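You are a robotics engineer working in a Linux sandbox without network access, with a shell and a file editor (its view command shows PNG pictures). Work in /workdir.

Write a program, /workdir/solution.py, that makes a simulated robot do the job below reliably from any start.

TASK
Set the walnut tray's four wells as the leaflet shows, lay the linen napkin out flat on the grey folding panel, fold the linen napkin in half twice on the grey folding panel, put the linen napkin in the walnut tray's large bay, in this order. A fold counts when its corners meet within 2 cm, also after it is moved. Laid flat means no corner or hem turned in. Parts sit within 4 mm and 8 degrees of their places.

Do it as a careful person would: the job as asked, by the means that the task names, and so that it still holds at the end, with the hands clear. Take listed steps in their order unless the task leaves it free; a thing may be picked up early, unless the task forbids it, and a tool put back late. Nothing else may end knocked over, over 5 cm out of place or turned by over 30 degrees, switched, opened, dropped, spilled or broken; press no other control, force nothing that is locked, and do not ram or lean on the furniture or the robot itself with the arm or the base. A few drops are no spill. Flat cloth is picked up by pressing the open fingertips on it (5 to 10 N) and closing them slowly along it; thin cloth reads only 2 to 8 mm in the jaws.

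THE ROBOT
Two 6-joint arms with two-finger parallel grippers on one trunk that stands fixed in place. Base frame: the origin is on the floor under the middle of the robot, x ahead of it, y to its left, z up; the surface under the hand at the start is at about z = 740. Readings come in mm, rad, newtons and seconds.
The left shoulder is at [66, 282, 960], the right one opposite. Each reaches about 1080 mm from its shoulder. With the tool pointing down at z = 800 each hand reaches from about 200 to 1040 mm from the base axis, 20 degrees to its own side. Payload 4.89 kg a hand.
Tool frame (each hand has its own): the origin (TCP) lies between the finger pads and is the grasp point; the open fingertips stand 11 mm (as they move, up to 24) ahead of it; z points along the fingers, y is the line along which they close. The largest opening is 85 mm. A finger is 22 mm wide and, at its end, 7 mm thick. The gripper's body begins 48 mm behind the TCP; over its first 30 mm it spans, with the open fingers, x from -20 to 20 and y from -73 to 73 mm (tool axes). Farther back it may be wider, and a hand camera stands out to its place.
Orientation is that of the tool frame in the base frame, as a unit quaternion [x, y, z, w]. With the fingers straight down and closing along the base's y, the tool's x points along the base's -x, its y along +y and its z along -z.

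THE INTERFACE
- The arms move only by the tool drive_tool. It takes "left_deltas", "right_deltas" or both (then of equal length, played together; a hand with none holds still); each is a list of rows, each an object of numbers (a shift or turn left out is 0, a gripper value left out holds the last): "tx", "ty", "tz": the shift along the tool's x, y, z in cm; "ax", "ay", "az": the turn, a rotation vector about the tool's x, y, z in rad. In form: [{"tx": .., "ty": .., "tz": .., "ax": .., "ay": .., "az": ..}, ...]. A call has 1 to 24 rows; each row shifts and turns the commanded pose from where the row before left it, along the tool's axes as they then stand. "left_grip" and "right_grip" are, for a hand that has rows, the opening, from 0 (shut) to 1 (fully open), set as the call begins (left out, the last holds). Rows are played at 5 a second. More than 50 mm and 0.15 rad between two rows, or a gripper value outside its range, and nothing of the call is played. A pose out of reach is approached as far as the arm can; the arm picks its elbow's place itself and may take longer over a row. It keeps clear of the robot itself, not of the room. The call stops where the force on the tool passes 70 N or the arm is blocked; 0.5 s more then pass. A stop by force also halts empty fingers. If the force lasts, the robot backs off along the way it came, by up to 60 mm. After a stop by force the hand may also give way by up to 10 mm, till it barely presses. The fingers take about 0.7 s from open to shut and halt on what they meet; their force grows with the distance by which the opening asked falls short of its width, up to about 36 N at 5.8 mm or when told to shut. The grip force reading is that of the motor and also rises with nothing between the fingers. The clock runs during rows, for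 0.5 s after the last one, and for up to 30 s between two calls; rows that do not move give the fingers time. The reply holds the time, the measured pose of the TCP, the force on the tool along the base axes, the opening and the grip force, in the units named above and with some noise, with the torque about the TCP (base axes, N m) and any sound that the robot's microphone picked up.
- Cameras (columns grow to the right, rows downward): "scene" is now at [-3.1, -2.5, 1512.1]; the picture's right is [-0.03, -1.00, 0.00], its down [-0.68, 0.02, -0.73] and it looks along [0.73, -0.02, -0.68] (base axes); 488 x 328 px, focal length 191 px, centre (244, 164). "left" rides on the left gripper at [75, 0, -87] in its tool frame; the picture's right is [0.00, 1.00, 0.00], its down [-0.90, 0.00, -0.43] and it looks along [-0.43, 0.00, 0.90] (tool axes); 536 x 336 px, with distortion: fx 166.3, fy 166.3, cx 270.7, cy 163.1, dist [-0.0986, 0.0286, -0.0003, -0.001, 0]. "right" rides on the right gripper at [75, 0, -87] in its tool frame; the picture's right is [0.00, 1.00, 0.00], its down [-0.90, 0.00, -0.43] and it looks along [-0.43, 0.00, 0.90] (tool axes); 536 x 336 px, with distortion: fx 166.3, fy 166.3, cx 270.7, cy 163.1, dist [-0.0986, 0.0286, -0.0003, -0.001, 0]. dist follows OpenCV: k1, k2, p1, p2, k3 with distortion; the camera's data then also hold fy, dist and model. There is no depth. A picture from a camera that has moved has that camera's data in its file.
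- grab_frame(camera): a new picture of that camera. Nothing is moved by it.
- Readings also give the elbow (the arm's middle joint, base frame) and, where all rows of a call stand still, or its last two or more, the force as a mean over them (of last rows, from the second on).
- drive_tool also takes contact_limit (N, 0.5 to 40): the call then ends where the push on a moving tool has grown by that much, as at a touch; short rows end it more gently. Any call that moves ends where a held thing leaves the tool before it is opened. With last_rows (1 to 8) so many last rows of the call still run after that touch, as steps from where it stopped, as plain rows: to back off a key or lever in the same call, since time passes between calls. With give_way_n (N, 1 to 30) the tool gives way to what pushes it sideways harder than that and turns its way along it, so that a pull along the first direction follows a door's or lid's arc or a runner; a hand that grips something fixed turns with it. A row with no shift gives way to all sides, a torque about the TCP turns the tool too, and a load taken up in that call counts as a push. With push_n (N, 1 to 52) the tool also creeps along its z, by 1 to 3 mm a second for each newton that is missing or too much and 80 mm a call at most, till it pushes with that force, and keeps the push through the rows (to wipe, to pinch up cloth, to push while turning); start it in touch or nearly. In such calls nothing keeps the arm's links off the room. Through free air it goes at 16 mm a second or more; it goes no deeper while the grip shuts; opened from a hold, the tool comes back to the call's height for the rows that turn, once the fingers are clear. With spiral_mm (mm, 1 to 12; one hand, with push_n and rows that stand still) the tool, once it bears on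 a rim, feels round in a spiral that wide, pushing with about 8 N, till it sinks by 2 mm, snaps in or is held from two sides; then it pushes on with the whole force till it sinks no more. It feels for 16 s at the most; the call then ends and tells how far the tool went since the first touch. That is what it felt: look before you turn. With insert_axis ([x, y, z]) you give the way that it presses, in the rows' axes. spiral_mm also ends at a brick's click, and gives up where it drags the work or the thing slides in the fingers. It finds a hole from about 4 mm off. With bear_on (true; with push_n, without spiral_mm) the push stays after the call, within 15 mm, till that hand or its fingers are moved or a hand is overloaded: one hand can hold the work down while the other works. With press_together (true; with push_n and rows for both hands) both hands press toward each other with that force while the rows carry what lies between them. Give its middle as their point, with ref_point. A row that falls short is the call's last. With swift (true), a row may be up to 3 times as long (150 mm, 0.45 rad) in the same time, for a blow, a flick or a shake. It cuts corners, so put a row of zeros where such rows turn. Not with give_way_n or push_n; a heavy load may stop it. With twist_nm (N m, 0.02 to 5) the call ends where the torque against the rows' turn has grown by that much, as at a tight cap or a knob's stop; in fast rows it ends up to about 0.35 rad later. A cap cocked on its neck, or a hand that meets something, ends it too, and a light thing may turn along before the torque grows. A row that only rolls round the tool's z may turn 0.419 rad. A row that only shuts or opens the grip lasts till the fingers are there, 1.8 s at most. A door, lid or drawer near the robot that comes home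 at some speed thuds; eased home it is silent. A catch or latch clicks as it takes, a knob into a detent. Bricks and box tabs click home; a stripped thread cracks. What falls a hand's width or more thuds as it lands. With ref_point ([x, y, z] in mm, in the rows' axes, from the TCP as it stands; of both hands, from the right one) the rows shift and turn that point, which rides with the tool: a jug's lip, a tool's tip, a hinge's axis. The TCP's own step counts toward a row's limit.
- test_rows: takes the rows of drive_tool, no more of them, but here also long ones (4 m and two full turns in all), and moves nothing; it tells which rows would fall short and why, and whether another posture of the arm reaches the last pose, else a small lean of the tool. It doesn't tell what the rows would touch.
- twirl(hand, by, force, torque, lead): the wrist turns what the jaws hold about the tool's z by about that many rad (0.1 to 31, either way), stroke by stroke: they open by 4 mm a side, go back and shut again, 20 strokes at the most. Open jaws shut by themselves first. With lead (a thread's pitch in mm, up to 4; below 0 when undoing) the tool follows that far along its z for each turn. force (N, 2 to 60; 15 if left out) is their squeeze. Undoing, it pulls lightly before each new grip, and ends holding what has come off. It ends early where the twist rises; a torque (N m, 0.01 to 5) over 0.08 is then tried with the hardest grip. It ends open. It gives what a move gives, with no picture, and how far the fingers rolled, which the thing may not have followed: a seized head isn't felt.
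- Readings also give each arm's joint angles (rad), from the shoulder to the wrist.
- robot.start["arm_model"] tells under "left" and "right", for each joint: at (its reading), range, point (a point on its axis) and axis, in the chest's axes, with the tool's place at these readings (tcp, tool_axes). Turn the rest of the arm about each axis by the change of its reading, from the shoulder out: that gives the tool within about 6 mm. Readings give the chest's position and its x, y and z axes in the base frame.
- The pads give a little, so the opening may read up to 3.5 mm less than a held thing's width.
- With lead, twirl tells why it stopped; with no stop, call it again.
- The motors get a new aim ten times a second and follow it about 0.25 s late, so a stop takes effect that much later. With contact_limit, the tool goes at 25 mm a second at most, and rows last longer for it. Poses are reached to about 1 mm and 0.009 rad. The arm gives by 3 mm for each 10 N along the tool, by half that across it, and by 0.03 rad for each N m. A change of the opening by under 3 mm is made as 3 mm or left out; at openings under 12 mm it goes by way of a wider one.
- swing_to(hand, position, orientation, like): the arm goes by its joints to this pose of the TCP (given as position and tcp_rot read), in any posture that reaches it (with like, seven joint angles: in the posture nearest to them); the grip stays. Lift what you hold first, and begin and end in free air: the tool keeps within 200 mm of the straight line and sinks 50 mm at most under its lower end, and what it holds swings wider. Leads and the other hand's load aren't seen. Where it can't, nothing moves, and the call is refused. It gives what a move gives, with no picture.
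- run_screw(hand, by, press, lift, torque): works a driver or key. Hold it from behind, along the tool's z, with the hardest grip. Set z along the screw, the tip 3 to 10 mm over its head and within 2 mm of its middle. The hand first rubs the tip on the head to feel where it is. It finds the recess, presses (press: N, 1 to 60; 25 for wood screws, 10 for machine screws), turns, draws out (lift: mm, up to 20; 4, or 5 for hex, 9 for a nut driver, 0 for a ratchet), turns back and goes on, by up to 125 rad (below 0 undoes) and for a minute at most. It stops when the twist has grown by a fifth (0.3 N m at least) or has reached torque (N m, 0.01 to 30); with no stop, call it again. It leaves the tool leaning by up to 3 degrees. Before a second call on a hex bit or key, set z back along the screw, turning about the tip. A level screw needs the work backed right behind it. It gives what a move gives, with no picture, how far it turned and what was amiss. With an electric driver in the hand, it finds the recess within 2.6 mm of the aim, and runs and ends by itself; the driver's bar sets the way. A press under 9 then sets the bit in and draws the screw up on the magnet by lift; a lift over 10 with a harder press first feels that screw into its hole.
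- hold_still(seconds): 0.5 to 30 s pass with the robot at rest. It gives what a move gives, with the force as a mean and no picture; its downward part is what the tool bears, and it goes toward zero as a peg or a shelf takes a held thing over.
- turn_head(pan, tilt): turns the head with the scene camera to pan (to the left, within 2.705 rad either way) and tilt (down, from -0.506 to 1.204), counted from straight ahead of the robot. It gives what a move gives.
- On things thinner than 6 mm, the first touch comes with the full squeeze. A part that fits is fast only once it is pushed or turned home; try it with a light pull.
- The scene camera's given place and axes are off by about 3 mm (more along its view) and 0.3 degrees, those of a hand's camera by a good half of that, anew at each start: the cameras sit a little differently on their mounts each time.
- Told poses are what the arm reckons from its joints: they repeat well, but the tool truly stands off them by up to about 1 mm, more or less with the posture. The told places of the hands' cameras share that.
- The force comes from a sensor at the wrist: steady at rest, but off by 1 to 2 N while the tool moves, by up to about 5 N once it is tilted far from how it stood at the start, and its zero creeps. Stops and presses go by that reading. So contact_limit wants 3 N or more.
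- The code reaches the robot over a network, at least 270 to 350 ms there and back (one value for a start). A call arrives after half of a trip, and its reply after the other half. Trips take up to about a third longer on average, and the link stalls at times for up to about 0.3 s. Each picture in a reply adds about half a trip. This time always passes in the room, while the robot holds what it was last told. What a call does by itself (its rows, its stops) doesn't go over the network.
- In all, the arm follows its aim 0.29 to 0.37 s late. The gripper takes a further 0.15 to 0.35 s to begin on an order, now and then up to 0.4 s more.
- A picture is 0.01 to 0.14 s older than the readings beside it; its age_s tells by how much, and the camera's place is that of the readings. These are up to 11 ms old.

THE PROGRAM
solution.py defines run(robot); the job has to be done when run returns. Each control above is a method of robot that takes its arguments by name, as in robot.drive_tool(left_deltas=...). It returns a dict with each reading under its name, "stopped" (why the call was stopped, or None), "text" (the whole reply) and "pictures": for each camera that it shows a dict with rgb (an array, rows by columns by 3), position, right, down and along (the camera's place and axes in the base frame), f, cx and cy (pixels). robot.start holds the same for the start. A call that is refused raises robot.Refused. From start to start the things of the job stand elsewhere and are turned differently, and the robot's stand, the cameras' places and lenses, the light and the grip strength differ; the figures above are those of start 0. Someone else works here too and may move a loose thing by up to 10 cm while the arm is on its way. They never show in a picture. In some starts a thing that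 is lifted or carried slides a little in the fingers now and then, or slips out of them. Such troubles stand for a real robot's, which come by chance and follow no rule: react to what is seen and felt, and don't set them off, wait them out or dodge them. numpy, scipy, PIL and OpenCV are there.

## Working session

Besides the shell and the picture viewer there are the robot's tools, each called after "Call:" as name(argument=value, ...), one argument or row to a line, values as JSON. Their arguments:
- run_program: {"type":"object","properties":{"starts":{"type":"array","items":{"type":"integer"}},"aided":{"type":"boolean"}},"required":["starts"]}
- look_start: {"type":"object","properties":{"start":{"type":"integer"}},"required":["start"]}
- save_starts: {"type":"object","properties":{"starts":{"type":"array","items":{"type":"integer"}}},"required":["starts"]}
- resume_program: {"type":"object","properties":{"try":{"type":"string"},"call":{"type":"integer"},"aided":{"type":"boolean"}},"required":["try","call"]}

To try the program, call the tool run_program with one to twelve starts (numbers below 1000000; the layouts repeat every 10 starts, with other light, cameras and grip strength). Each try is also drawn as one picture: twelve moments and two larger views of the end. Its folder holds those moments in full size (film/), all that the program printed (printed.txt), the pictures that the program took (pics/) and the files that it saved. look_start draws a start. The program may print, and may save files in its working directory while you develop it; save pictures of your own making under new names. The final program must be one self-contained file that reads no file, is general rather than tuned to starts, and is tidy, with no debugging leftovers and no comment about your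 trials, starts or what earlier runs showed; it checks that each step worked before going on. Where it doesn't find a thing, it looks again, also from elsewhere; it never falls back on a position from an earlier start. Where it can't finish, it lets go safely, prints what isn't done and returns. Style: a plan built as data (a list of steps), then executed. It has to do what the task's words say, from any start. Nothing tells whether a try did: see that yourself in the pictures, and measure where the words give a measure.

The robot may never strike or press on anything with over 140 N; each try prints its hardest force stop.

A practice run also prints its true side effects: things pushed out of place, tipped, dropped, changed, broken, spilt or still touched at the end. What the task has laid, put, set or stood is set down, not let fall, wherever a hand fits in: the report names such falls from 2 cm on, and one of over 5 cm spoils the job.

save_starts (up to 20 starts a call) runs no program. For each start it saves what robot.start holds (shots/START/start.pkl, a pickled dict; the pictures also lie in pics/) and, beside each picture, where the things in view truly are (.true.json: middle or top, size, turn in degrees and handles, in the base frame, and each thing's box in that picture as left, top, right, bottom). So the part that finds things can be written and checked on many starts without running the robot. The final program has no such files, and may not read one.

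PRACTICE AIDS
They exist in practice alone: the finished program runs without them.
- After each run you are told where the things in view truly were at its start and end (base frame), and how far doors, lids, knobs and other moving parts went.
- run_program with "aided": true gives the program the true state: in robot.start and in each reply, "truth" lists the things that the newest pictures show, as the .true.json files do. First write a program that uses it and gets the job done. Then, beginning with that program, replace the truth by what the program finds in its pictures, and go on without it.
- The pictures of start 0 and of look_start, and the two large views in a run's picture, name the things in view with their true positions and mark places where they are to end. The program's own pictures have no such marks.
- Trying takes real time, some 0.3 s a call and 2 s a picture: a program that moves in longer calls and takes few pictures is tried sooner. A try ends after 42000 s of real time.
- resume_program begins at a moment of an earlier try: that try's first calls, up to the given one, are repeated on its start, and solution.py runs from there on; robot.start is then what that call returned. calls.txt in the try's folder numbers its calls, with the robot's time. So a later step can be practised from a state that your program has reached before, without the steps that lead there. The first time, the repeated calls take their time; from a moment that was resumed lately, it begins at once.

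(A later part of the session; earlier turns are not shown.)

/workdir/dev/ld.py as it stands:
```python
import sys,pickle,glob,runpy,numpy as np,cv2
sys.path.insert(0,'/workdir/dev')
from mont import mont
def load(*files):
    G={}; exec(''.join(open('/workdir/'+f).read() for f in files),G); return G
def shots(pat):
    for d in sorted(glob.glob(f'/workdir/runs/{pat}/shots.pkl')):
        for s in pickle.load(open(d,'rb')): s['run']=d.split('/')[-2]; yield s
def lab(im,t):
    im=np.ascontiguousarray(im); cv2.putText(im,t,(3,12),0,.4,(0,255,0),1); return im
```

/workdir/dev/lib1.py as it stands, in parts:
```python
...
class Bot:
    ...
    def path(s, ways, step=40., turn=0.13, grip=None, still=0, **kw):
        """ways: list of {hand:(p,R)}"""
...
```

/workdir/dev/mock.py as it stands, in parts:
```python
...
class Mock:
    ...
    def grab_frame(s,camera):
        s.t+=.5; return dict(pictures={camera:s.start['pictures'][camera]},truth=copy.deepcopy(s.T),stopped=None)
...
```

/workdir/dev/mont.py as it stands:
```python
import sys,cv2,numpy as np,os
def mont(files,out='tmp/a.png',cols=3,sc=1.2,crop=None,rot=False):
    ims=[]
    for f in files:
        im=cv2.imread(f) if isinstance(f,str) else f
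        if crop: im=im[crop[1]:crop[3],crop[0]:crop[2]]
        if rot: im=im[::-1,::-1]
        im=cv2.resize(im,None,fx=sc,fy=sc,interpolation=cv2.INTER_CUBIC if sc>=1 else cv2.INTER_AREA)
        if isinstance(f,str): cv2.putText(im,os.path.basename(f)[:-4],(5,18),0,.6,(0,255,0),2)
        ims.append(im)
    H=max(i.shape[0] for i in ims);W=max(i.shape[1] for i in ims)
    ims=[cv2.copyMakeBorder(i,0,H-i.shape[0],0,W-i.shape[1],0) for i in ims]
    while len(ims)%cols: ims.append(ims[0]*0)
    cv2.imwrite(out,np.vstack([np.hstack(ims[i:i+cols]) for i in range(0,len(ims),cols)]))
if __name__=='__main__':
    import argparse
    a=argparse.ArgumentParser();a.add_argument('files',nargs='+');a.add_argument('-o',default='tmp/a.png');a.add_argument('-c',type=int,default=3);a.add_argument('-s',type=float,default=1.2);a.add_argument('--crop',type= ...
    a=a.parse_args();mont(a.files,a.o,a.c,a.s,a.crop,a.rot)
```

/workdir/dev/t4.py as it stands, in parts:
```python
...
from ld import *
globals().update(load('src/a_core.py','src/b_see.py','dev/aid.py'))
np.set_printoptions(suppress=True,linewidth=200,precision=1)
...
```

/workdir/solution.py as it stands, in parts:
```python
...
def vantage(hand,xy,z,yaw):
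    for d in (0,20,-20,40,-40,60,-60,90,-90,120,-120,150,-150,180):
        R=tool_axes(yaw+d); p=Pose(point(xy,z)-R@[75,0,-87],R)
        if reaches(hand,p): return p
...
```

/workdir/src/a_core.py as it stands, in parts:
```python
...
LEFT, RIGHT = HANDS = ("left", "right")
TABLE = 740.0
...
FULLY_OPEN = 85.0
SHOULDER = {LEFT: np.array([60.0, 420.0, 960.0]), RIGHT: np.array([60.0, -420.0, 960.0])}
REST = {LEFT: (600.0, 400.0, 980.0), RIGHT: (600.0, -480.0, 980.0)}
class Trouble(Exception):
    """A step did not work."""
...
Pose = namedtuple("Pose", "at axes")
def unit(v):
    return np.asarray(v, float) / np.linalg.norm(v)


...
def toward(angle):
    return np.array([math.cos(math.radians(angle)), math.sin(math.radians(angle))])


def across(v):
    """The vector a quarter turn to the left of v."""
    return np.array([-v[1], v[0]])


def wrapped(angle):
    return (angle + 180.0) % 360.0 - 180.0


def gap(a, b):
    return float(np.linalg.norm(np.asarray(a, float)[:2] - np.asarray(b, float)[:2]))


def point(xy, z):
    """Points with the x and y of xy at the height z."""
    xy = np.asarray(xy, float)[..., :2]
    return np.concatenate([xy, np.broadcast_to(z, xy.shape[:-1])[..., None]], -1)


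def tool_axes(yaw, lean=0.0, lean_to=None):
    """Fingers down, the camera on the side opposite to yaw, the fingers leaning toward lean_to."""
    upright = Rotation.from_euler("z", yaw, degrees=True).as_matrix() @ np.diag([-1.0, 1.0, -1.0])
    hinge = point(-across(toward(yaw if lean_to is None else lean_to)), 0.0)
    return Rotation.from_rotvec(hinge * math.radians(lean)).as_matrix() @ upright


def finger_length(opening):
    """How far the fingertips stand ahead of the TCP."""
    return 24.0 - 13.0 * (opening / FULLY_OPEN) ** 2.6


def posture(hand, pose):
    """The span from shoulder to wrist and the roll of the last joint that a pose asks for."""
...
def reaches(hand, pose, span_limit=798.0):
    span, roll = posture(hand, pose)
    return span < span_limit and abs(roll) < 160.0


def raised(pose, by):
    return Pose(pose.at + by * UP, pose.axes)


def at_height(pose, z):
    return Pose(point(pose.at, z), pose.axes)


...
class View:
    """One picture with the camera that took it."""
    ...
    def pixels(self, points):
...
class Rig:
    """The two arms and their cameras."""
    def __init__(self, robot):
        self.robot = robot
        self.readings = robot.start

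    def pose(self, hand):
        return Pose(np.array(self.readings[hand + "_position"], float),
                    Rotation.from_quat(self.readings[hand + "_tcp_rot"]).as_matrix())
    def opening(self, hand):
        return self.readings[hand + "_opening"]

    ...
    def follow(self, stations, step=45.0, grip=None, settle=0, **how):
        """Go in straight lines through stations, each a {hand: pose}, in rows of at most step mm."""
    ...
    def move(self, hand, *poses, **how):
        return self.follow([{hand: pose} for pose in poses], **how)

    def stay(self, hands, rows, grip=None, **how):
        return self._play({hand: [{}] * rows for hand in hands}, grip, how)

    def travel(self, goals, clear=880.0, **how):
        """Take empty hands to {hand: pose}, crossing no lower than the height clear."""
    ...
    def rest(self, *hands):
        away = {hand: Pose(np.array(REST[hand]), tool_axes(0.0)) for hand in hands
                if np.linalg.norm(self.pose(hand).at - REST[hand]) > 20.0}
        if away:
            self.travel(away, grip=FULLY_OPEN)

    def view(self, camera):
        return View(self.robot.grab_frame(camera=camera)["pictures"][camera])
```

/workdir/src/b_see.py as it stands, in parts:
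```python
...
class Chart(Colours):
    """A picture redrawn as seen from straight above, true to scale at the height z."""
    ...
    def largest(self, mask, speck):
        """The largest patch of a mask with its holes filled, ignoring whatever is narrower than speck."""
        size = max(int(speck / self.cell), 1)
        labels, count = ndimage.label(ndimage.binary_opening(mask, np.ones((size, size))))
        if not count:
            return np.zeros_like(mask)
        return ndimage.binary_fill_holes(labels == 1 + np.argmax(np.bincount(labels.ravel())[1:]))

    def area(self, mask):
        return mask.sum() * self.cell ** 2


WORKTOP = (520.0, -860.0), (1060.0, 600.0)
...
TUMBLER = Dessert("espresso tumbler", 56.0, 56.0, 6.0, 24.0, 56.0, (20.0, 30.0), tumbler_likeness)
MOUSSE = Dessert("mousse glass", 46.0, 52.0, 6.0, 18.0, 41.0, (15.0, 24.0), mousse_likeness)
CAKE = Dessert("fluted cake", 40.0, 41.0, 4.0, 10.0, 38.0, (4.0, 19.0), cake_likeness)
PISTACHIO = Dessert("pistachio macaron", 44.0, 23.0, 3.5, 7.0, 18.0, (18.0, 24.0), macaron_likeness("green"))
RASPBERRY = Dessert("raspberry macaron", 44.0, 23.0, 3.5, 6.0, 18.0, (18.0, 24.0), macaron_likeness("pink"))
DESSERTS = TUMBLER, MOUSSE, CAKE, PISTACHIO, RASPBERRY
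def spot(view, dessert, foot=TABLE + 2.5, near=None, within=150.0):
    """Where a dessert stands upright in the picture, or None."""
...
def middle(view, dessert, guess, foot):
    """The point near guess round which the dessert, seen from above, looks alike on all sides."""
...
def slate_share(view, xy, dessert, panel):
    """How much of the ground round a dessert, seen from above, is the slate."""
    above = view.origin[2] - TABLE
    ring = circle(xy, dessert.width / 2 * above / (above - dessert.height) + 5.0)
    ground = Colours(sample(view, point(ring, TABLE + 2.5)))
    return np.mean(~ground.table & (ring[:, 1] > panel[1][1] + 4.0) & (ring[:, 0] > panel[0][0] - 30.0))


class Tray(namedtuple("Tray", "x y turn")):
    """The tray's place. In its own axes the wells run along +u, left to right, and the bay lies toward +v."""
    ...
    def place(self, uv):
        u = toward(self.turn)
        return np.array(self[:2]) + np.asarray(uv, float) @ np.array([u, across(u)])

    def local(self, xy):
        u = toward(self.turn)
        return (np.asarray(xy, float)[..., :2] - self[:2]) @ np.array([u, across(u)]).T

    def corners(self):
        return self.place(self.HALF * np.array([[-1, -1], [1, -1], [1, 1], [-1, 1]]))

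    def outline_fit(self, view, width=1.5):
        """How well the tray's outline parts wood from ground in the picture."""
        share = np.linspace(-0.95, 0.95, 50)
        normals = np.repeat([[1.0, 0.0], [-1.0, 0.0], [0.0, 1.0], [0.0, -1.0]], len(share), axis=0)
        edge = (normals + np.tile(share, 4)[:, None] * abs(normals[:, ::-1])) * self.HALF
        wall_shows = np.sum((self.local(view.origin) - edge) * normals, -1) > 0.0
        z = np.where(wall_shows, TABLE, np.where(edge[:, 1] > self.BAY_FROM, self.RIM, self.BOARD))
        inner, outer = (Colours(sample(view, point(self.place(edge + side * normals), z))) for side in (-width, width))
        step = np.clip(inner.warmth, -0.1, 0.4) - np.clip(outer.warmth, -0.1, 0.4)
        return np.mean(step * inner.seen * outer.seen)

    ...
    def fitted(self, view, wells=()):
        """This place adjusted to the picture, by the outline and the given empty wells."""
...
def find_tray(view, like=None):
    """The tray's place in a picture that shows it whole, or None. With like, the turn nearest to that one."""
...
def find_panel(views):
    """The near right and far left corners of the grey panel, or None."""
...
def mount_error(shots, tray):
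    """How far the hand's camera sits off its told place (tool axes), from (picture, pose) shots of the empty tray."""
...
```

```bash
cd /workdir && python3 - <<'E'
s=open('src/a_core.py').read()
s=s.replace("""        self.readings = robot.start

""","""        self.readings = robot.start
        self.mount_error = {hand: np.zeros(3) for hand in HANDS}

""")
s=s.replace("""    def view(self, camera):
        return View(self.robot.grab_frame(camera=camera)["pictures"][camera])
""",'''    def picture(self, hand):
        return self.robot.grab_frame(camera=hand)["pictures"][hand]

    def view(self, hand):
        return View(self.picture(hand), self.pose(hand).axes @ self.mount_error[hand])

    def look_down(self, hand, xy, z, yaw=0.0):
        """Bring the hand's camera to the height z over xy, or as near to that as it gets, and take a view."""
        self.travel({hand: vantage(hand, xy, z, yaw)}, clear=min(z - 90.0, 880.0), grip=FULLY_OPEN)
        return self.view(hand)
''')
s=s.replace('''def raised(pose, by):''','''def vantage(hand, xy, z, yaw):
    """A pose with the camera over xy and about that yaw; short of xy where the arm does not reach."""
    inward = unit(SHOULDER[hand][:2] - xy[:2])
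    for short in np.arange(0.0, 600.0, 15.0):
        for turn in sorted(range(-170, 181, 10), key=abs):
            axes = tool_axes(yaw + turn)
            pose = Pose(point(xy[:2] + short * inward, z) - axes @ CAMERA_ON_TOOL, axes)
            if reaches(hand, pose) and pose.at[0] < FARTHEST:
                return pose
    raise Trouble("no place to look from")


def raised(pose, by):''')
s=s.replace('''SHOULDER = {''','''FARTHEST = 1000.0
CAMERA_ON_TOOL = np.array([75.0, 0.0, -87.0])
SHOULDER = {''')
open('src/a_core.py','w').write(s)
s=open('src/b_see.py').read()
s=s.replace("""        return np.mean(step * inner.seen * outer.seen)""","""        usable = inner.seen & outer.seen & ~(inner.neutral & outer.neutral & (inner.light + outer.light < 150.0))
        return np.sum(step * usable) / max(usable.sum(), 60)""")
open('src/b_see.py','w').write(s)
E
cat > src/c_serve.py <<'E'


# ---------------------------------------------------------------- the table as last seen

NAPKIN = 300.0
TRAY_MAY_SHIFT, TRAY_MAY_TURN = 44.0, 25.0
SURVEY_SPOTS = {LEFT: [(705.0, 200.0), (700.0, 400.0), (700.0, 0.0), (850.0, 300.0)],
                RIGHT: [(750.0, -440.0), (700.0, -150.0), (700.0, -650.0), (850.0, -350.0)]}


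def other(hand):
    return LEFT if hand == RIGHT else RIGHT


class Table:
    """What is known of the things on the table."""

    def __init__(self, rig):
        self.rig = rig
        self.panel = self.tray = self.tray_at_first = None
        self.places = {}
        self.served = []
        self.cloth = np.zeros((0, 2))

    def overviews(self, *hands):
        """Views from high above, one place after the other."""
        for spots in zip(*(SURVEY_SPOTS[hand] for hand in hands)):
            for hand, xy in zip(hands, spots):
                self.make_way(hand, xy)
                yield self.rig.look_down(hand, np.array(xy), 1135.0)

    def make_way(self, hand, xy):
        if gap(self.rig.pose(other(hand)).at, xy) < 450.0:
            self.rig.rest(other(hand))

    def note(self, view):
        """Take down the loose desserts and the napkin that an overview shows."""
        for dessert in DESSERTS:
            xy = None if dessert in self.served else spot(view, dessert)
            if xy is not None and gap(xy, view.origin) < 420.0:
                self.places[dessert] = xy
        chart = Chart(view, *WORKTOP, TABLE + 8.0, 4.0)
        cloth = chart.largest(chart.orange & ~chart.wood, 30.0)
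        if chart.area(cloth) > 0.2 * NAPKIN ** 2:
            self.cloth = chart.xy[::4, ::4][cloth[::4, ::4]]

    def seek(self, dessert):
        self.places.pop(dessert, None)
        for view in self.overviews(LEFT, RIGHT):
            self.note(view)
            if dessert in self.places:
                return
        raise Trouble(f"the {dessert.name} is nowhere seen standing")

    def seek_tray(self):
        for view in self.overviews(RIGHT):
            tray = find_tray(view, like=self.tray if self.served else None)
            if tray is not None and tray.outline_fit(view, 3.0) > 0.2:
                self.set_tray(tray)
                return
        raise Trouble("the tray is nowhere seen")

    def set_tray(self, tray):
        for dessert in self.served:
            self.places[dessert] = tray.place(self.tray.local(self.places[dessert]))
        self.tray = tray

    def free_wells(self, *beside):
        taken = [self.places[dessert] for dessert in (*self.served, *beside)]
        return [well for well, xy in enumerate(self.tray.place(Tray.WELLS)) if all(gap(xy, t) > 45.0 for t in taken)]

    def look_at_wells(self, yaw=0.0):
        view = self.rig.look_down(RIGHT, self.tray.place(Tray.WELLS.mean(axis=0)), 935.0, yaw)
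        self.set_tray(self.tray.fitted(view, self.free_wells()))

    def tray_stands(self, view):
        """Whether a view from close by shows the tray where it was."""
        tray = self.tray.fitted(view)
        moved = max(gap(a, b) for a, b in zip(tray.place(Tray.WELLS), self.tray.place(Tray.WELLS)))
        return tray.outline_fit(view, 3.0) > 0.15 and moved < 6.0

    def obstacles(self, beside=None):
        """Rows of x, y, radius and top for what stands on the table."""
        rows = [(*xy, 12.0, TABLE + 25.0) for xy in self.cloth]
        for dessert, xy in self.places.items():
            if dessert is not beside:
                stacked = dessert in self.served and dessert is RASPBERRY
                rows.append((*xy, dessert.width / 2 + 1.0, Tray.FLOOR + dessert.height * (2 if stacked else 1)))
        return np.array(rows).reshape(-1, 4)

    def napkin_room(self):
        """The near right and far left corners of where the napkin is to lie."""
        near, left = self.panel[0][0] + 12.0, self.panel[1][1] - 8.0
        return np.array([near, left - NAPKIN]), np.array([near + NAPKIN, left])


def survey(table):
    """Find the panel, the tray and the desserts, and how the right hand's camera sits on its mount."""
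    rig, views = table.rig, []
    rig.travel({hand: vantage(hand, np.array(SURVEY_SPOTS[hand][0]), 1135.0, 0.0) for hand in HANDS})
    for view in table.overviews(LEFT, RIGHT):
        views.append(view)
        table.note(view)
        table.panel = find_panel(views)
        if len(views) > 1 and table.panel is not None and len(table.places) == len(DESSERTS):
            break
    if table.panel is None:
        raise Trouble("the panel is nowhere seen")
    table.seek_tray()
    shots = []
    for yaw in (85.0, -85.0):
        rig.travel({RIGHT: vantage(RIGHT, table.tray.place(Tray.WELLS.mean(axis=0)), 935.0, yaw)}, clear=845.0)
        shots.append((rig.picture(RIGHT), rig.pose(RIGHT)))
    error = mount_error(shots, table.tray)
    if np.linalg.norm(error) < 10.0:
        rig.mount_error[RIGHT] = error
    table.set_tray(table.tray.fitted(View(shots[-1][0], shots[-1][1].axes @ rig.mount_error[RIGHT]), range(4)))
    table.tray_at_first = table.tray


# ---------------------------------------------------------------- room for the napkin

def intrusion(table, tray):
    """How far the tray reaches into the napkin's room and a margin round it."""
    return tray.corners()[:, 1].max() - (table.napkin_room()[0][1] - 22.0)


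def tray_aside(table):
    """The least shift and turn of the tray, within what is allowed, that clears the napkin's room best."""
    first = table.tray_at_first
    options = {Tray(first.x, first.y - shift, first.turn + turn): shift + 3.0 * abs(turn)
               for shift in np.linspace(0.0, TRAY_MAY_SHIFT, 12)
               for turn in np.linspace(-TRAY_MAY_TURN, TRAY_MAY_TURN, 21)}
    return min(options, key=lambda tray: 50.0 * max(intrusion(table, tray), 0.0) + options[tray])


def rim_hold(tray, uv, yaw, lean):
    axes = tool_axes(tray.turn + yaw, lean)
    tips = point(tray.place(uv), Tray.FLOOR + 2.0 + 11.0 * abs(axes[2, 0]))
    return Pose(tips - finger_length(10.0) * axes[:, 2], axes)


def best_rim_hold(tray, goal):
    """Where on the rim the tray can be led to its goal with the least twist on the fingers."""
    shift, turn = np.array(goal[:2]) - tray[:2], math.radians(goal.turn - tray.turn)
    holds = [((side * 123.0, v), yaw) for side in (-1, 1) for v in range(-50, 126, 25) for yaw in (90, -90)]
    holds += [((u, 149.0), yaw) for u in range(-100, 101, 25) for yaw in (0, 180)]
    options = []
    for (uv, yaw), lean in itertools.product(holds, range(-24, 25, 8)):
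        poses = [rim_hold(t, uv, yaw, lean) for t in (tray, goal)]
        if all(reaches(RIGHT, raised(pose, z)) and pose.at[0] < FARTHEST for pose in poses for z in (0.0, 60.0)):
            arm = (tray.place(uv) + goal.place(uv) - tray[:2] - goal[:2]) / 2
            twist = abs(turn * (Tray.HALF ** 2).sum() / 3 - across(arm) @ shift)
            options.append((twist + 30.0 * abs(lean), uv, yaw, lean))
    if not options:
        raise Trouble("the tray's rim is out of reach")
    return min(options)[1:]


def make_room(table):
    """Slide the tray a little aside where it lies on the part of the panel that the napkin needs."""
    rig, goal = table.rig, tray_aside(table)
    for _ in range(3):
        tray = table.tray
        allowed = (gap(tray, table.tray_at_first) < TRAY_MAY_SHIFT + 3.0
                   and abs(wrapped(tray.turn - table.tray_at_first.turn)) < TRAY_MAY_TURN + 2.5)
        if allowed and intrusion(table, tray) < max(intrusion(table, goal), 0.0) + 6.0:
            return
        goal = goal._replace(turn=tray.turn + wrapped(goal.turn - tray.turn))
        hold = best_rim_hold(tray, goal)
        start = rim_hold(tray, *hold)
        rig.travel({RIGHT: raised(start, 20.0)}, clear=845.0, grip=30.0)
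        if table.tray_stands(rig.view(RIGHT)) and not rig.move(RIGHT, start, step=8.0, contact_limit=8.0):
            rig.stay([RIGHT], 4, grip=0.0)
            stages = [Tray(*(np.array(tray) + share * (np.array(goal) - tray))) for share in np.linspace(0.1, 1, 10)]
            if rig.opening(RIGHT) > 5.0:
                rig.move(RIGHT, *(rim_hold(stage, *hold) for stage in stages), contact_limit=30.0)
            rig.stay([RIGHT], 2, grip=30.0)
        table.seek_tray()
        table.look_at_wells()


# ---------------------------------------------------------------- the desserts

Sighting = namedtuple("Sighting", "xy foot askew")
Held = namedtuple("Held", "hand dessert height yaw lean")


def hold_pose(dessert, xy, foot, yaw, lean):
    """The pose in which the hand holds a dessert that stands at xy with its foot at that height."""
    axes = tool_axes(yaw, lean)
    lowest = finger_length(dessert.width) * -axes[2, 2] + 11.0 * abs(axes[2, 0])
    return Pose(point(xy, foot + dessert.tips + lowest), axes)


def can_hold(hand, pose):
    return reaches(hand, pose) and reaches(hand, raised(pose, 75.0))


def clearance(xy, yaw, reach, obstacles):
    """The room between each obstacle and fingers that stand out by reach to both sides of xy."""
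    side, apart = across(toward(yaw)), obstacles[:, :2] - xy
    beside = apart - np.clip(apart @ side, -reach, reach)[:, None] * side
    return np.linalg.norm(beside, axis=1) - obstacles[:, 2] - 13.0


def roomiest_yaw(table, hand, dessert, xy, lean, liked):
    """The yaw near the liked one in which the open fingers have room round the dessert, or None."""
    obstacles = table.obstacles(beside=dessert)
    scores = {yaw: np.min(clearance(xy, yaw, dessert.width / 2 + 22.0, obstacles), initial=20.0)
              - 0.04 * abs(wrapped(yaw - liked))
              for yaw in liked + np.arange(-180.0, 180.0, 10.0)
              if can_hold(hand, hold_pose(dessert, xy, TABLE, yaw, lean))}
    return max(scores, key=scores.get, default=None)


def well_approach(tray, dessert, well):
    """The yaw and lean for setting a dessert into a well, the fingers as near crosswise to the row as can be."""
    options = [(2.0 * abs(lean) + abs(skew) + 0.02 * abs(wrapped(yaw)), wrapped(yaw), lean)
               for way, skew, lean in itertools.product((0, 180), range(-45, 46, 15), range(-28, 29, 4))
               for yaw in [tray.turn + way + skew]
               if can_hold(RIGHT, hold_pose(dessert, tray.place(Tray.WELLS[well]), Tray.FLOOR, yaw, lean))]
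    if not options:
        raise Trouble("the well is out of reach")
    return min(options)[1:]


def sight(table, hand, dessert, yaw):
    """Look at a dessert from straight above. None if it is gone from there or the hand is too short."""
    for _ in range(3):
        table.make_way(hand, table.places[dessert])
        view = table.rig.look_down(hand, table.places[dessert], 935.0, yaw)
        xy = spot(view, dessert, near=table.places[dessert])
        if xy is None:
            table.seek(dessert)
            return None
        table.places[dessert] = xy
        if gap(xy, view.origin) < 18.0:
            if np.all(abs(table.tray.local(xy)) < Tray.HALF + dessert.width / 2):
                foot, askew = Tray.FLOOR + 2.0, True
                if PISTACHIO in table.served and gap(xy, table.places[PISTACHIO]) < 25.0:
                    foot = Tray.FLOOR + PISTACHIO.height
            else:
                share = slate_share(view, xy, dessert, table.panel)
                foot, askew = TABLE + 5.0 * min(share / 0.6, 1.0), 0.1 < share < 0.95
            table.places[dessert] = middle(view, dessert, xy, foot)
            return Sighting(table.places[dessert], foot, askew)
    return None


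def pick_up(table, hand, dessert, seen, yaw, lean):
    """Close the fingers gently round the dessert. None if it was not where it had been seen."""
    rig, pose = table.rig, hold_pose(dessert, seen.xy, seen.foot, yaw, lean)
    over = raised(pose, dessert.height - dessert.tips + 10.0)
    rig.travel({hand: over}, clear=848.0, grip=dessert.width + 20.0)
    xy = spot(rig.view(hand), dessert, seen.foot, near=seen.xy)
    if xy is not None and gap(xy, seen.xy) > 15.0:
        table.places[dessert] = xy
        return None
    if not rig.move(hand, pose, step=8.0, contact_limit=6.0):
        asked = dessert.width - dessert.squeeze
        rig.stay([hand], 3, grip=asked)
        if rig.opening(hand) > asked + 0.7:
            return Held(hand, dessert, rig.pose(hand).at[2] - seen.foot, yaw, lean)
    rig.stay([hand], 2, grip=dessert.width + 20.0)
    rig.move(hand, over, step=20.0)
    return None


def carry(table, held, goal, yaw, floor=TABLE):
    """Carry a dessert low over the table to goal, turning it to yaw and rising only over what is in the way."""
    rig, dessert = table.rig, held.dessert
    start = rig.pose(held.hand)
    rolls = [posture(held.hand, pose)[1] for pose in (start, Pose(point(goal, start.at[2]), tool_axes(yaw, held.lean)))]
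    turn = wrapped(yaw - held.yaw)
    turn -= 360.0 * round((turn - rolls[1] + rolls[0]) / 360.0)
    shares = np.linspace(0.0, 1.0, 2 + int(max(gap(start.at, goal) / 25.0, abs(turn) / 8.0)))
    places = start.at[:2] + shares[:, None] * (goal - start.at[:2])
    yaws = held.yaw + shares * turn
    obstacles, floors = table.obstacles(beside=dessert), []
    for xy, angle in zip(places, yaws):
        touched = ((clearance(xy, angle, dessert.width / 2 + 12.0, obstacles) < 4.0)
                   | (np.linalg.norm(obstacles[:, :2] - xy, axis=1) < obstacles[:, 2] + dessert.width / 2 + 7.0))
        over_tray = np.all(abs(table.tray.local(xy)) < Tray.HALF + 60.0)
        floors.append(np.max(obstacles[touched, 3], initial=max(floor, Tray.RIM if over_tray else TABLE + 5.0)))
    floors = ndimage.maximum_filter1d(floors, 3, mode="nearest")
    steps = abs(np.subtract.outer(range(len(shares)), range(len(shares))))
    heights = np.max(floors - 15.0 * steps, axis=1) + 12.0 + held.height
    stop = rig.move(held.hand, *(Pose(point(xy, z), tool_axes(angle, held.lean))
                                 for xy, z, angle in zip(places, heights, yaws)), step=30.0)
    table.places[dessert] = rig.pose(held.hand).at[:2]
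    if stop or rig.opening(held.hand) < dessert.width - dessert.squeeze + 0.5:
        return None
    return held._replace(yaw=yaw)


def let_go(table, hand, dessert):
    rig = table.rig
    rig.stay([hand], 2, grip=dessert.width + 12.0)
    rig.move(hand, at_height(rig.pose(hand), max(rig.pose(hand).at[2], 848.0)), step=25.0)


def set_down(table, held, xy, foot):
    """Lower a dessert till it stands and let go. Gives by how much it came to rest too high."""
    rig, hand = table.rig, held.hand
    pose = Pose(point(xy, foot + held.height), tool_axes(held.yaw, held.lean))
    for height, step in ((12.0, 15.0), (9.0, 3.0), (-9.0, 1.2)):
        if rig.move(hand, raised(pose, height), step=step, contact_limit=3.5):
            break
    too_high = rig.pose(hand).at[2] - pose.at[2]
    table.places[held.dessert] = np.array(xy)
    let_go(table, hand, held.dessert)
    return too_high


def free_spot(table, hand, dessert):
    """A clear place on the panel that both hands reach."""
    spots = [np.array([x, table.panel[1][1] - inset]) for x in (740.0, 680.0, 780.0) for inset in range(80, 300, 40)]
    obstacles = table.obstacles(beside=dessert)

    def worth(xy):
        room = np.min(np.linalg.norm(obstacles[:, :2] - xy, axis=1) - obstacles[:, 2], initial=90.0)
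        return min(room, np.max(abs(table.tray.local(xy)) - Tray.HALF)) - 0.05 * abs(xy[1] + 50.0)
    return max((xy for xy in spots if can_hold(hand, hold_pose(dessert, xy, TABLE, 0.0, 0.0))), key=worth)


def to_panel(table, held):
    """Stand a held dessert upright on the panel."""
    xy = free_spot(table, held.hand, held.dessert)
    table.make_way(held.hand, xy)
    fits = [yaw for yaw in (held.yaw, 0.0) if can_hold(held.hand, hold_pose(held.dessert, xy, TABLE, yaw, held.lean))]
    carried = carry(table, held, xy, fits[0] if fits else 0.0)
    if carried:
        set_down(table, carried, xy, TABLE)
    else:
        let_go(table, held.hand, held.dessert)


def to_well(table, held, well, foot, yaw):
    """Set a held dessert into a well. Gives by how much it came to rest too high, or None if it did not get there."""
    xy, side = table.tray.place(Tray.WELLS[well]), across(toward(table.tray.turn))
    ways_in = [way for way in (xy + 70.0 * side, xy - 70.0 * side)
               if can_hold(RIGHT, hold_pose(held.dessert, way, foot, yaw, held.lean))]
    way_in = min(ways_in, key=lambda way: gap(way, table.places[held.dessert]), default=xy)
    carried = carry(table, held, way_in, yaw)
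    if carried and not table.tray_stands(table.rig.view(RIGHT)):
        to_panel(table, carried)
        table.seek_tray()
        table.look_at_wells()
        return None
    carried = carried and carry(table, carried, xy, yaw, floor=foot)
    if not carried:
        let_go(table, RIGHT, held.dessert)
        return None
    return set_down(table, carried, xy, foot)


def offset_from_well(table, dessert, well, foot, yaw):
    """How far the dessert is seen to stand off the middle of its well."""
    view = table.rig.look_down(RIGHT, table.tray.place(Tray.WELLS[well]), 935.0, yaw)
    if not table.tray_stands(view):
        table.seek_tray()
        view = table.rig.look_down(RIGHT, table.tray.place(Tray.WELLS[well]), 935.0, yaw)
    xy = spot(view, dessert, foot, near=table.places[dessert])
    if xy is None:
        return math.inf
    table.places[dessert] = middle(view, dessert, xy, foot)
    table.set_tray(table.tray.fitted(view, table.free_wells(dessert)))
    return gap(table.places[dessert], table.tray.place(Tray.WELLS[well]))


def serve(table, dessert, well, on=None):
    """Set a dessert into a well, or on the dessert in it. Where it cannot go straight, it goes by way of the panel."""
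    foot = Tray.FLOOR + (on.height if on else 0.0)
    doubts = 0
    for _ in range(14):
        if dessert not in table.places:
            table.seek(dessert)
        yaw, lean = well_approach(table.tray, dessert, well)
        xy = table.places[dessert]
        direct = can_hold(RIGHT, hold_pose(dessert, xy + 25.0 * unit(xy - SHOULDER[RIGHT][:2]), TABLE, 0.0, 0.0))
        hand = RIGHT if direct or xy[1] < -150.0 else LEFT
        liked = yaw if hand == RIGHT else 0.0
        seen = sight(table, hand, dessert, liked)
        if seen is None:
            continue
        straight = hand == RIGHT and not seen.askew
        for grip_lean in ([lean] if straight else []) + [0.0, 8.0, 16.0, 24.0]:
            grip_yaw = roomiest_yaw(table, hand, dessert, seen.xy, grip_lean, liked)
            if grip_yaw is not None:
                break
        else:
            raise Trouble(f"the {dessert.name} is out of reach")
        held = pick_up(table, hand, dessert, seen, grip_yaw, grip_lean)
        if held and not (straight and grip_lean == lean):
            to_panel(table, held)
        elif held:
            too_high = to_well(table, held, well, foot, yaw)
            if too_high is not None and offset_from_well(table, dessert, well, foot, yaw) < 2.8:
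                doubts += 1
                if abs(too_high) < 2.5 or doubts > 2:
                    table.served.append(dessert)
                    return
    raise Trouble(f"the {dessert.name} does not sit in its place")
E
cat > src/e_main.py <<'E'


# ---------------------------------------------------------------- the plan

# The wells count from the left for someone who has them in front of the bay, as on the leaflet.
PLAN = [
    ("look over the table", survey, ()),
    ("make room on the panel", make_room, ()),
    ("espresso tumbler into the first well", serve, (TUMBLER, 0)),
    ("mousse glass into the second well", serve, (MOUSSE, 1)),
    ("fluted cake into the third well", serve, (CAKE, 2)),
    ("pistachio macaron into the fourth well", serve, (PISTACHIO, 3)),
    ("raspberry macaron onto the pistachio one", serve, (RASPBERRY, 3, PISTACHIO)),
#NAPKIN#
]


def let_go_safely(rig):
    """Lower whatever the hands still hold, open them and take them clear."""
    holding = [hand for hand in HANDS if 0.5 < rig.opening(hand) < 60.0]
    if holding:
        rig.follow([{hand: at_height(rig.pose(hand), TABLE + 35.0) for hand in holding}], contact_limit=4.0)
        for hand in holding:
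            rig.stay([hand], 2, grip=rig.opening(hand) + 15.0)
    rig.rest(*HANDS)


def run(robot):
    rig = Rig(robot)
    table = Table(rig)
    for number, (_, action, arguments) in enumerate(PLAN):
        try:
            action(table, *arguments)
        except (Trouble, robot.Refused) as trouble:
            print(f"Stopped: {trouble}. Not done:", "; ".join(step[0] for step in PLAN[number:]))
            try:
                let_go_safely(rig)
            except (Trouble, robot.Refused) as further:
                print(f"The hands may not be clear: {further}")
            return
    rig.rest(*HANDS)
    print("All steps are done.")
E
cat > dev/aid.py <<'E'


# ---------------------------------------------------------------- dev helpers
import pickle,sys,traceback
SHOTS=[]; TRUTH={}; LOG=[]
def _take(T):
    T=T.get('things') if isinstance(T,dict) else T
    for t in T or []: TRUTH[t['name']]=t
def _picture(self,camera):
    r=self.robot.grab_frame(camera=camera); _take(r.get('truth'))
    f=sys._getframe(1); names=[]
    while f and len(names)<4: names.append(f.f_code.co_name); f=f.f_back
    tag=[n for n in names if n not in('view','look_down','<genexpr>','<listcomp>','<dictcomp>','w')][0]
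    SHOTS.append(dict(tag=tag,t=self.readings['clock'],cam=camera,pic=r['pictures'][camera],truth=dict(TRUTH),pose=tuple(self.pose(camera)) if camera!='scene' else None,err=self.mount_error.get(camera)))
    log(f'   pic#{len(SHOTS)-1}',camera,tag)
    return r['pictures'][camera]
Rig.picture=_picture
def fmt(x):
    if isinstance(x,Dessert): return x.name[:4]
    if isinstance(x,(float,np.floating)): return f'{x:.1f}'
    if isinstance(x,(tuple,list,np.ndarray)): return '('+' '.join(fmt(y) for y in x)+')' if len(x)<9 else '..'
    if isinstance(x,dict): return '{'+' '.join(f'{k}:{fmt(v)}' for k,v in x.items())+'}'
    return str(x) if isinstance(x,(str,int,bool,np.bool_,np.integer,type(None))) else ''
RIG=[]
def log(*a): LOG.append((f"{RIG[0].readings['clock']:.0f} " if RIG else '')+' '.join(fmt(x) for x in a))
_init=Rig.__init__
def _i(self,robot): _init(self,robot); RIG[:]=[self]; _take(robot.start.get('truth'))
Rig.__init__=_i
_play=Rig._play
def _p(self,rows,grip,how):
    s=_play(self,rows,grip,how)
    if s and not('contact_limit' in how and 'left the tool' not in s and 'block' not in s): log('   STOP',s[:90])
    return s
Rig._play=_p
def traced(*names):
    G=globals()
    for n in names:
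        def mk(f,n):
            def w(*a,**k):
                r=f(*a,**k); rd=RIG[0].readings
                log(n,*[x for x in a if isinstance(x,(str,Dessert))],'->',r,*([(rd['left_opening'],rd['left_gripper_force'],rd['right_opening'],rd['right_gripper_force'])] if n in('pick_up','pinch') else []))
                return r
            return w
        if n in G: G[n]=mk(G[n],n)
def dump():
    pickle.dump(SHOTS,open('shots.pkl','wb')); open('log.txt','w').write('\n'.join(LOG)+'\n')
def layout():
    return {92:0,-48:1,147:2,-165:3,103:4,164:5,-95:6,-41:7,109:8,113:9}[int(round(TRUTH['walnut tray']['yaw']))]
def top(v,x0,x1,y0,y1,z=740,res=1.):
    X,Y=np.meshgrid(np.arange(x1,x0,-res),np.arange(y1,y0,-res),indexing='ij')
    uv=v.pixels(np.stack([X,Y,X*0+z],-1)).astype(np.float32)
    return cv2.remap(v.rgb,uv[...,0],uv[...,1],cv2.INTER_CUBIC).clip(0,255).astype(np.uint8)
E
cat > dev/wrap.py <<'E'

traced('sight','pick_up','set_down','offset_from_well','tray_aside','best_rim_hold','mount_error','find_tray','well_approach','pinch')
_ts=Table.tray_stands
def _t(self,view):
    r=_ts(self,view); t=self.tray.fitted(view); log('tray_stands',r,round(gap(t,self.tray),1),f'{t.outline_fit(view,3.):.2f}'); return r
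Table.tray_stands=_t
_run=run
def run(robot):
    try: _run(robot)
    except Exception: print(traceback.format_exc()[-500:])
    finally: dump()
E
cat > dev/build.sh <<'E'
#!/bin/bash
# dev build: sources + logging wrappers (+ optional experiment file that redefines things)
cd /workdir; { cat src/a_core.py src/b_see.py src/c_serve.py; [ -f src/d_napkin.py ] && cat src/d_napkin.py; cat src/e_main.py dev/aid.py "$@" dev/wrap.py; } > solution.py; python3 -c "import solution"
E
chmod +x dev/build.sh; dev/build.sh; python3 - <<'E'
import sys,time; sys.path.insert(0,'dev')
from ld import *
globals().update(load('solution.py'))
np.set_printoptions(suppress=True,precision=0)
import json
for s in range(10):
    T={t['name']:t for t in json.load(open(glob.glob(f'shots/{s}/pics/*scene*.true.json')[0]))['things']}
    tb=Table(None); c=np.array(T['grey folding panel']['top'][:2]); tb.panel=(c-210,c+210); t=T['walnut tray']; tb.tray=tb.tray_at_first=Tray(*t['centre'][:2],t['yaw'])
    t0=time.time(); g=tray_aside(tb)
    print(s,round(intrusion(tb,tb.tray)),np.array(g)-tb.tray,round(intrusion(tb,g)),best_rim_hold(tb.tray,g) if g!=tb.tray else '',[well_approach(g,d,min(i,3)) for i,d in enumerate(DESSERTS[:4])],round(time.time()-t0,1))
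E
```

```text
Traceback (most recent call last):
  File "<stdin>", line 9, in <module>
  File "<string>", line 949, in w
IndexError: list index out of range
```

```bash
cd /workdir && cat > dev/t5.py <<'E'
import sys,time; sys.path.insert(0,'dev')
from ld import *
globals().update(load('src/a_core.py','src/b_see.py','src/c_serve.py'))
np.set_printoptions(suppress=True,precision=0)
import json
for s in range(10):
    T={t['name']:t for t in json.load(open(glob.glob(f'shots/{s}/pics/*scene*.true.json')[0]))['things']}
    tb=Table(None); c=np.array(T['grey folding panel']['top'][:2]); tb.panel=(c-210,c+210); t=T['walnut tray']; tb.tray=tb.tray_at_first=Tray(*t['centre'][:2],t['yaw'])
    t0=time.time(); g=tray_aside(tb)
    print(s,round(intrusion(tb,tb.tray)),np.array(g)-tb.tray,round(intrusion(tb,g)),best_rim_hold(tb.tray,g) if g!=tb.tray else '',[[int(x) for x in well_approach(g,d,min(i,3))] for i,d in enumerate(DESSERTS[:4])],round(time.time()-t0,1))
E
python3 dev/t5.py; wc -l src/*
```

```text
0 -76 [0. 0. 0.] -76  [[-88, 0], [-88, 0], [-88, 0], [-88, 0]] 0.1
1 75 [  0. -44. -25.] 0 ((123.0, 75), -90, -16) [[-73, 0], [-73, 0], [-73, 0], [-73, 0]] 0.2
2 74 [  0. -44.  25.] 1 ((123.0, 50), -90, 0) [[-8, 8], [-8, 0], [-8, 0], [-8, 0]] 0.2
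3 29 [  0. -32.   0.] -3 ((50, 149.0), 0, 0) [[15, 0], [15, 0], [15, 0], [15, 0]] 0.2
4 -49 [0. 0. 0.] -49  [[-77, 12], [-77, 0], [-77, 0], [-77, 0]] 0.1
5 -113 [0. 0. 0.] -113  [[-16, 0], [-16, 0], [-16, 0], [-16, 0]] 0.1
6 27 [  0. -28.   0.] -1 ((-123.0, 0), 90, 0) [[85, 0], [85, 0], [85, 0], [85, 0]] 0.2
7 85 [  0. -44. -25.] 21 ((25, 149.0), 0, 0) [[-66, 0], [-66, 0], [-66, 0], [-66, 0]] 0.2
8 -117 [0. 0. 0.] -117  [[-71, 8], [-71, 0], [-71, 0], [-71, 0]] 0.1
9 -136 [0. 0. 0.] -136  [[-67, 20], [-67, 4], [-67, 0], [-67, 0]] 0.1
  225 src/a_core.py
  238 src/b_see.py
  404 src/c_serve.py
   42 src/e_main.py
  909 total
```

Call:
run_program(
  starts=[41],
  aided=true,
)

```text
start 41: the program ran to its end; ended at 649 s after 368 calls; force stops 0; side effects: gourmand macaron top broken; picture: runs/016_start41/film.png
truly, at the start (base frame, mm): walnut tray middle [846.0, -443.0, 748.0], turned -48.0 degrees; espresso tumbler middle [787.0, 299.0, 768.0], turned -165.0 degrees; mousse glass middle [602.0, 34.0, 769.0], turned 90.0 degrees; fluted cake middle [635.0, 100.0, 765.0], turned -130.0 degrees; pistachio macaron middle [720.0, 43.0, 756.0], turned -65.0 degrees; raspberry macaron middle [702.0, 174.0, 756.0], turned -157.0 degrees; linen napkin middle [991.0, 209.0, 748.0], its own corners [[961.0, 67.0, 741.0], [845.0, 124.0, 742.0], [969.0, 378.0, 741.0], [1105.0, 307.0, 741.0]], 48% lying open; grey folding panel top [830.0, -200.0, 740.0], turned 0.0 degrees; walnut tray's large bay top [874.0, -417.0, 747.0], turned -48.0 degrees; slate platter middle [718.0, 116.0, 742.0], turned -94.0 degrees
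truly, at the end (base frame, mm): walnut tray middle [847.0, -486.0, 748.0], turned -70.0 degrees; espresso tumbler middle [703.0, -439.0, 775.0], turned -164.0 degrees; mousse glass middle [725.0, -499.0, 773.0], turned 89.0 degrees; fluted cake middle [747.0, -557.0, 767.0], turned -126.0 degrees; pistachio macaron middle [769.0, -615.0, 758.0], turned -65.0 degrees; raspberry macaron middle [4200.0, 5000.0, -59989.0], turned -157.0 degrees; linen napkin middle [991.0, 209.0, 748.0], its own corners [[961.0, 67.0, 741.0], [845.0, 124.0, 742.0], [969.0, 378.0, 741.0], [1105.0, 307.0, 741.0]], 48% lying open; grey folding panel top [830.0, -200.0, 740.0], turned 0.0 degrees; walnut tray's large bay top [882.0, -473.0, 747.0], turned -70.0 degrees; slate platter middle [718.0, 116.0, 742.0], turned -94.0 degrees
Stopped: the raspberry macaron does not sit in its place. Not done: raspberry macaron onto the pistachio one
```

```bash
cd /workdir && grep -v 'pic#' runs/016_start41/log.txt
```

```text
8 find_tray -> (842.0 -443.3 -48.1)
18 mount_error -> (-1.8 0.3 0.4)
18 tray_aside -> (845.1 -486.8 -70.4)
18 best_rim_hold -> ((123.0 75) -90 -8)
22 tray_stands True 1.7 0.33
42 find_tray -> (844.2 -486.4 -69.8)
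45 well_approach espr -> (-69.7 0)
52 sight right espr -> None
52 well_approach espr -> (-69.7 0)
55 sight left espr -> ((787.7 302.6) 740.0 False)
64 pick_up left espr -> (left espr 43.4 0.0 0.0) (55.2 20.0 85.2 0.0)
83 set_down -> -0.1
83 well_approach espr -> (-69.7 0)
91 sight right espr -> ((738.7 -65.4) 740.0 False)
99 pick_up right espr -> (right espr 43.7 -69.7 0) (85.2 0.1 55.2 20.2)
104 tray_stands True 1.3 0.38
115 set_down -> -0.1
117 tray_stands True 0.3 0.36
117 offset_from_well espr -> 0.1
117 well_approach mous -> (-69.7 0)
122 sight right mous -> ((599.9 34.0) 742.8 True)
130 pick_up right mous -> (right mous 39.3 -69.7 0.0) (85.2 0.1 46.0 18.9)
142 set_down -> -0.2
142 well_approach mous -> (-69.7 0)
144 sight right mous -> ((740.7 -64.2) 740.0 False)
152 pick_up right mous -> (right mous 40.2 -69.7 0) (85.2 0.0 45.2 19.9)
157 tray_stands True 0.4 0.33
169 set_down -> -0.1
170 tray_stands True 0.9 0.45
170 offset_from_well mous -> 0.8
170 well_approach flut -> (-69.5 0)
176 sight right flut -> ((634.7 99.4) 745.0 True)
185    STOP stopped in row 3 (right hand): the held thing left the tool; the commanded pose is now the
185 pick_up right flut -> (right flut 32.3 -69.5 0.0) (85.2 0.2 38.0 4.6)
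197 set_down -> -0.9
197 well_approach flut -> (-69.5 0)
198 sight right flut -> ((740.7 -64.1) 740.0 False)
207    STOP stopped in row 3 (right hand): the held thing left the tool; the commanded pose is now the
207 pick_up right flut -> (right flut 32.3 -69.5 0) (85.2 0.0 38.4 3.4)
213 tray_stands True 0.6 0.38
223    STOP stopped in row 12 (right hand): the held thing left the tool; the commanded pose is now th
226 set_down -> -2.7
228 tray_stands True 0.3 0.47
228 offset_from_well flut -> 0.8
228 well_approach flut -> (-69.6 0)
230 sight right flut -> ((747.4 -557.2) 749.0 True)
238    STOP stopped in row 3 (right hand): the held thing left the tool; the commanded pose is now the
238 pick_up right flut -> (right flut 31.8 -69.6 0.0) (85.2 0.2 42.0 1.8)
247 well_approach flut -> (-69.6 0)
249 sight right flut -> ((739.9 -62.6) 740.0 False)
260 pick_up right flut -> None (85.2 0.1 60.1 0.0)
260 well_approach flut -> (-69.6 0)
263 sight right flut -> ((739.4 -62.7) 740.0 False)
271    STOP stopped in row 3 (right hand): the held thing left the tool; the commanded pose is now the
271 pick_up right flut -> (right flut 31.6 -69.6 0) (85.2 0.0 38.0 3.4)
273    STOP stopped in row 5 (right hand): the held thing left the tool; the commanded pose is now the
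276 well_approach flut -> (-69.6 0)
285 sight right flut -> None
285 well_approach flut -> (-69.6 0)
291 sight right flut -> ((743.8 -89.0) 740.0 False)
299    STOP stopped in row 3 (right hand): the held thing left the tool; the commanded pose is now the
299 pick_up right flut -> (right flut 32.4 -69.6 0) (85.2 0.1 46.0 1.1)
307 well_approach flut -> (-69.6 0)
309 sight right flut -> ((812.7 -533.2) 749.0 True)
317    STOP stopped in row 3 (right hand): the held thing left the tool; the commanded pose is now the
317 pick_up right flut -> (right flut 32.2 -69.6 0.0) (85.2 0.0 37.6 2.8)
319    STOP stopped in row 4 (right hand): the held thing left the tool; the commanded pose is now the
322 well_approach flut -> (-69.6 0)
326 sight right flut -> ((812.6 -522.9) 749.0 True)
334    STOP stopped in row 3 (right hand): the held thing left the tool; the commanded pose is now the
334 pick_up right flut -> (right flut 30.9 -69.6 0.0) (85.2 0.1 37.6 1.4)
335    STOP stopped in row 3 (right hand): the held thing left the tool; the commanded pose is now the
338 well_approach flut -> (-69.6 0)
342 sight right flut -> ((812.4 -523.1) 749.0 True)
350    STOP stopped in row 3 (right hand): the held thing left the tool; the commanded pose is now the
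350 pick_up right flut -> (right flut 31.6 -69.6 0.0) (85.2 0.1 46.0 0.0)
359 well_approach flut -> (-69.6 0)
361 sight right flut -> ((740.0 -63.3) 740.0 False)
373 pick_up right flut -> None (85.2 0.0 60.1 0.1)
373 well_approach flut -> (-69.6 0)
376 sight right flut -> ((740.2 -63.0) 740.0 False)
384    STOP stopped in row 3 (right hand): the held thing left the tool; the commanded pose is now the
384 pick_up right flut -> (right flut 32.4 -69.6 0) (85.2 0.0 45.6 0.0)
389 tray_stands True 0.7 0.37
401 set_down -> -1.0
402 tray_stands True 0.4 0.47
402 offset_from_well flut -> 0.4
402 well_approach pist -> (-69.6 0)
407 sight right pist -> ((719.9 43.0) 745.0 True)
415 pick_up right pist -> (right pist 28.8 -69.6 0.0) (85.2 0.0 43.6 8.1)
426 set_down -> 0.0
426 well_approach pist -> (-69.6 0)
428 sight right pist -> ((739.9 -63.5) 740.0 False)
435 pick_up right pist -> (right pist 28.5 -69.6 0) (85.2 0.0 43.6 9.7)
441 tray_stands True 0.6 0.36
453 set_down -> 0.0
455 tray_stands True 0.7 0.49
455 offset_from_well pist -> 0.8
455 well_approach rasp -> (-69.7 0)
458 sight left rasp -> ((702.7 177.9) 745.0 False)
465    STOP stopped in row 3 (left hand): the held thing left the tool; the commanded pose is now the 
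468 pick_up left rasp -> None (64.4 0.0 84.8 0.0)
468 well_approach rasp -> (-69.7 0)
471 sight left rasp -> ((701.1 181.0) 745.0 False)
482 pick_up left rasp -> None (64.4 0.0 84.8 0.0)
482 well_approach rasp -> (-69.7 0)
485 sight left rasp -> ((702.3 182.6) 745.0 False)
495 pick_up left rasp -> None (64.4 0.0 84.8 0.0)
495 well_approach rasp -> (-69.7 0)
499 sight left rasp -> ((702.6 184.3) 745.0 False)
509 pick_up left rasp -> None (64.4 0.1 84.8 0.0)
509 well_approach rasp -> (-69.7 0)
512 sight left rasp -> ((702.5 185.5) 745.0 False)
522 pick_up left rasp -> None (64.4 0.0 84.8 0.1)
522 well_approach rasp -> (-69.7 0)
526 sight left rasp -> ((702.9 185.1) 745.0 False)
536 pick_up left rasp -> None (64.4 0.0 84.8 0.1)
536 well_approach rasp -> (-69.7 0)
539 sight left rasp -> ((703.2 185.8) 745.0 False)
550 pick_up left rasp -> None (64.4 0.1 84.8 0.1)
550 well_approach rasp -> (-69.7 0)
552 sight left rasp -> ((702.7 184.7) 745.0 False)
563 pick_up left rasp -> None (64.0 0.0 84.8 0.2)
563 well_approach rasp -> (-69.7 0)
566 sight left rasp -> ((702.8 184.9) 745.0 False)
577 pick_up left rasp -> None (64.0 0.0 84.8 0.0)
577 well_approach rasp -> (-69.7 0)
580 sight left rasp -> ((703.1 185.2) 745.0 False)
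590 pick_up left rasp -> None (64.0 0.0 84.8 0.0)
590 well_approach rasp -> (-69.7 0)
593 sight left rasp -> ((703.1 184.9) 745.0 False)
604 pick_up left rasp -> None (64.0 0.0 84.8 0.3)
604 well_approach rasp -> (-69.7 0)
607 sight left rasp -> ((703.0 185.2) 745.0 False)
618 pick_up left rasp -> None (64.0 0.1 84.8 0.1)
618 well_approach rasp -> (-69.7 0)
621 sight left rasp -> ((702.9 184.7) 745.0 False)
631 pick_up left rasp -> None (64.0 0.0 84.8 0.1)
631 well_approach rasp -> (-69.7 0)
634 sight left rasp -> ((703.1 185.3) 745.0 False)
644 pick_up left rasp -> None (64.0 0.1 84.8 0.0)
```

```bash
cd /workdir
python3 - <<'E'
import sys; sys.path.insert(0,'dev')
from ld import *
ims=[]
for s in shots('016_start41'):
    if s['tag']=='pick_up' and (455<s['t']<490 or 176<s['t']<260):
        ims.append(lab(s['pic']['rgb'][::-1,::-1,::-1][80:260,170:360],f"{s['t']:.0f} {s['cam']}"))
        t=s['truth']['raspberry macaron' if s['t']>400 else 'fluted cake']; print(round(s['t']),np.round(s['pose'][0],1),t['centre'],t['size'],t['tilt'])
mont(ims,cols=6,sc=1.3)
E
sed -n 255,275p runs/016_start41/calls.txt | cut -c1-150; ls runs/016_start41
```

```text
179 [634.7 100.6 818.5] [635.0, 100.0, 765.0] [42.0, 42.0, 41.0] 0
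201 [741.3 -63.6 812.9] [741.0, -64.0, 760.0] [42.0, 42.0, 41.0] 0
232 [ 747.2 -556.1  822.5] [748.0, -557.0, 767.0] [42.0, 42.0, 41.0] 0
251 [741.1 -61.7 813.7] [740.0, -63.0, 760.0] [42.0, 42.0, 41.0] 0
461 [702.7 177.8 799. ] [702.0, 174.0, 756.0] [44.0, 44.0, 23.0] 0
474 [701.6 181.3 798.8] [4200.0, 5000.0, -59989.0] [44.0, 44.0, 23.0] 0
488 [701.9 183.2 799.5] [4200.0, 5000.0, -59989.0] [44.0, 44.0, 23.0] 0
255 476.3 s drive_tool
256 478.3 s drive_tool
257 480.2 s drive_tool
258 481.6 s drive_tool
259 483.0 s drive_tool
260 485.1 s drive_tool
261 485.4 s grab_frame
262 487.5 s drive_tool
263 487.8 s grab_frame
264 490.1 s drive_tool
265 492.1 s drive_tool
266 493.9 s drive_tool
267 495.4 s drive_tool
268 496.6 s drive_tool
269 498.6 s drive_tool
270 499.0 s grab_frame
271 501.0 s drive_tool
272 501.4 s grab_frame
273 503.7 s drive_tool
274 505.7 s drive_tool
275 507.6 s drive_tool
calls.txt
film
film.png
log.txt
pics
printed.txt
shots.pkl
solution.py
```

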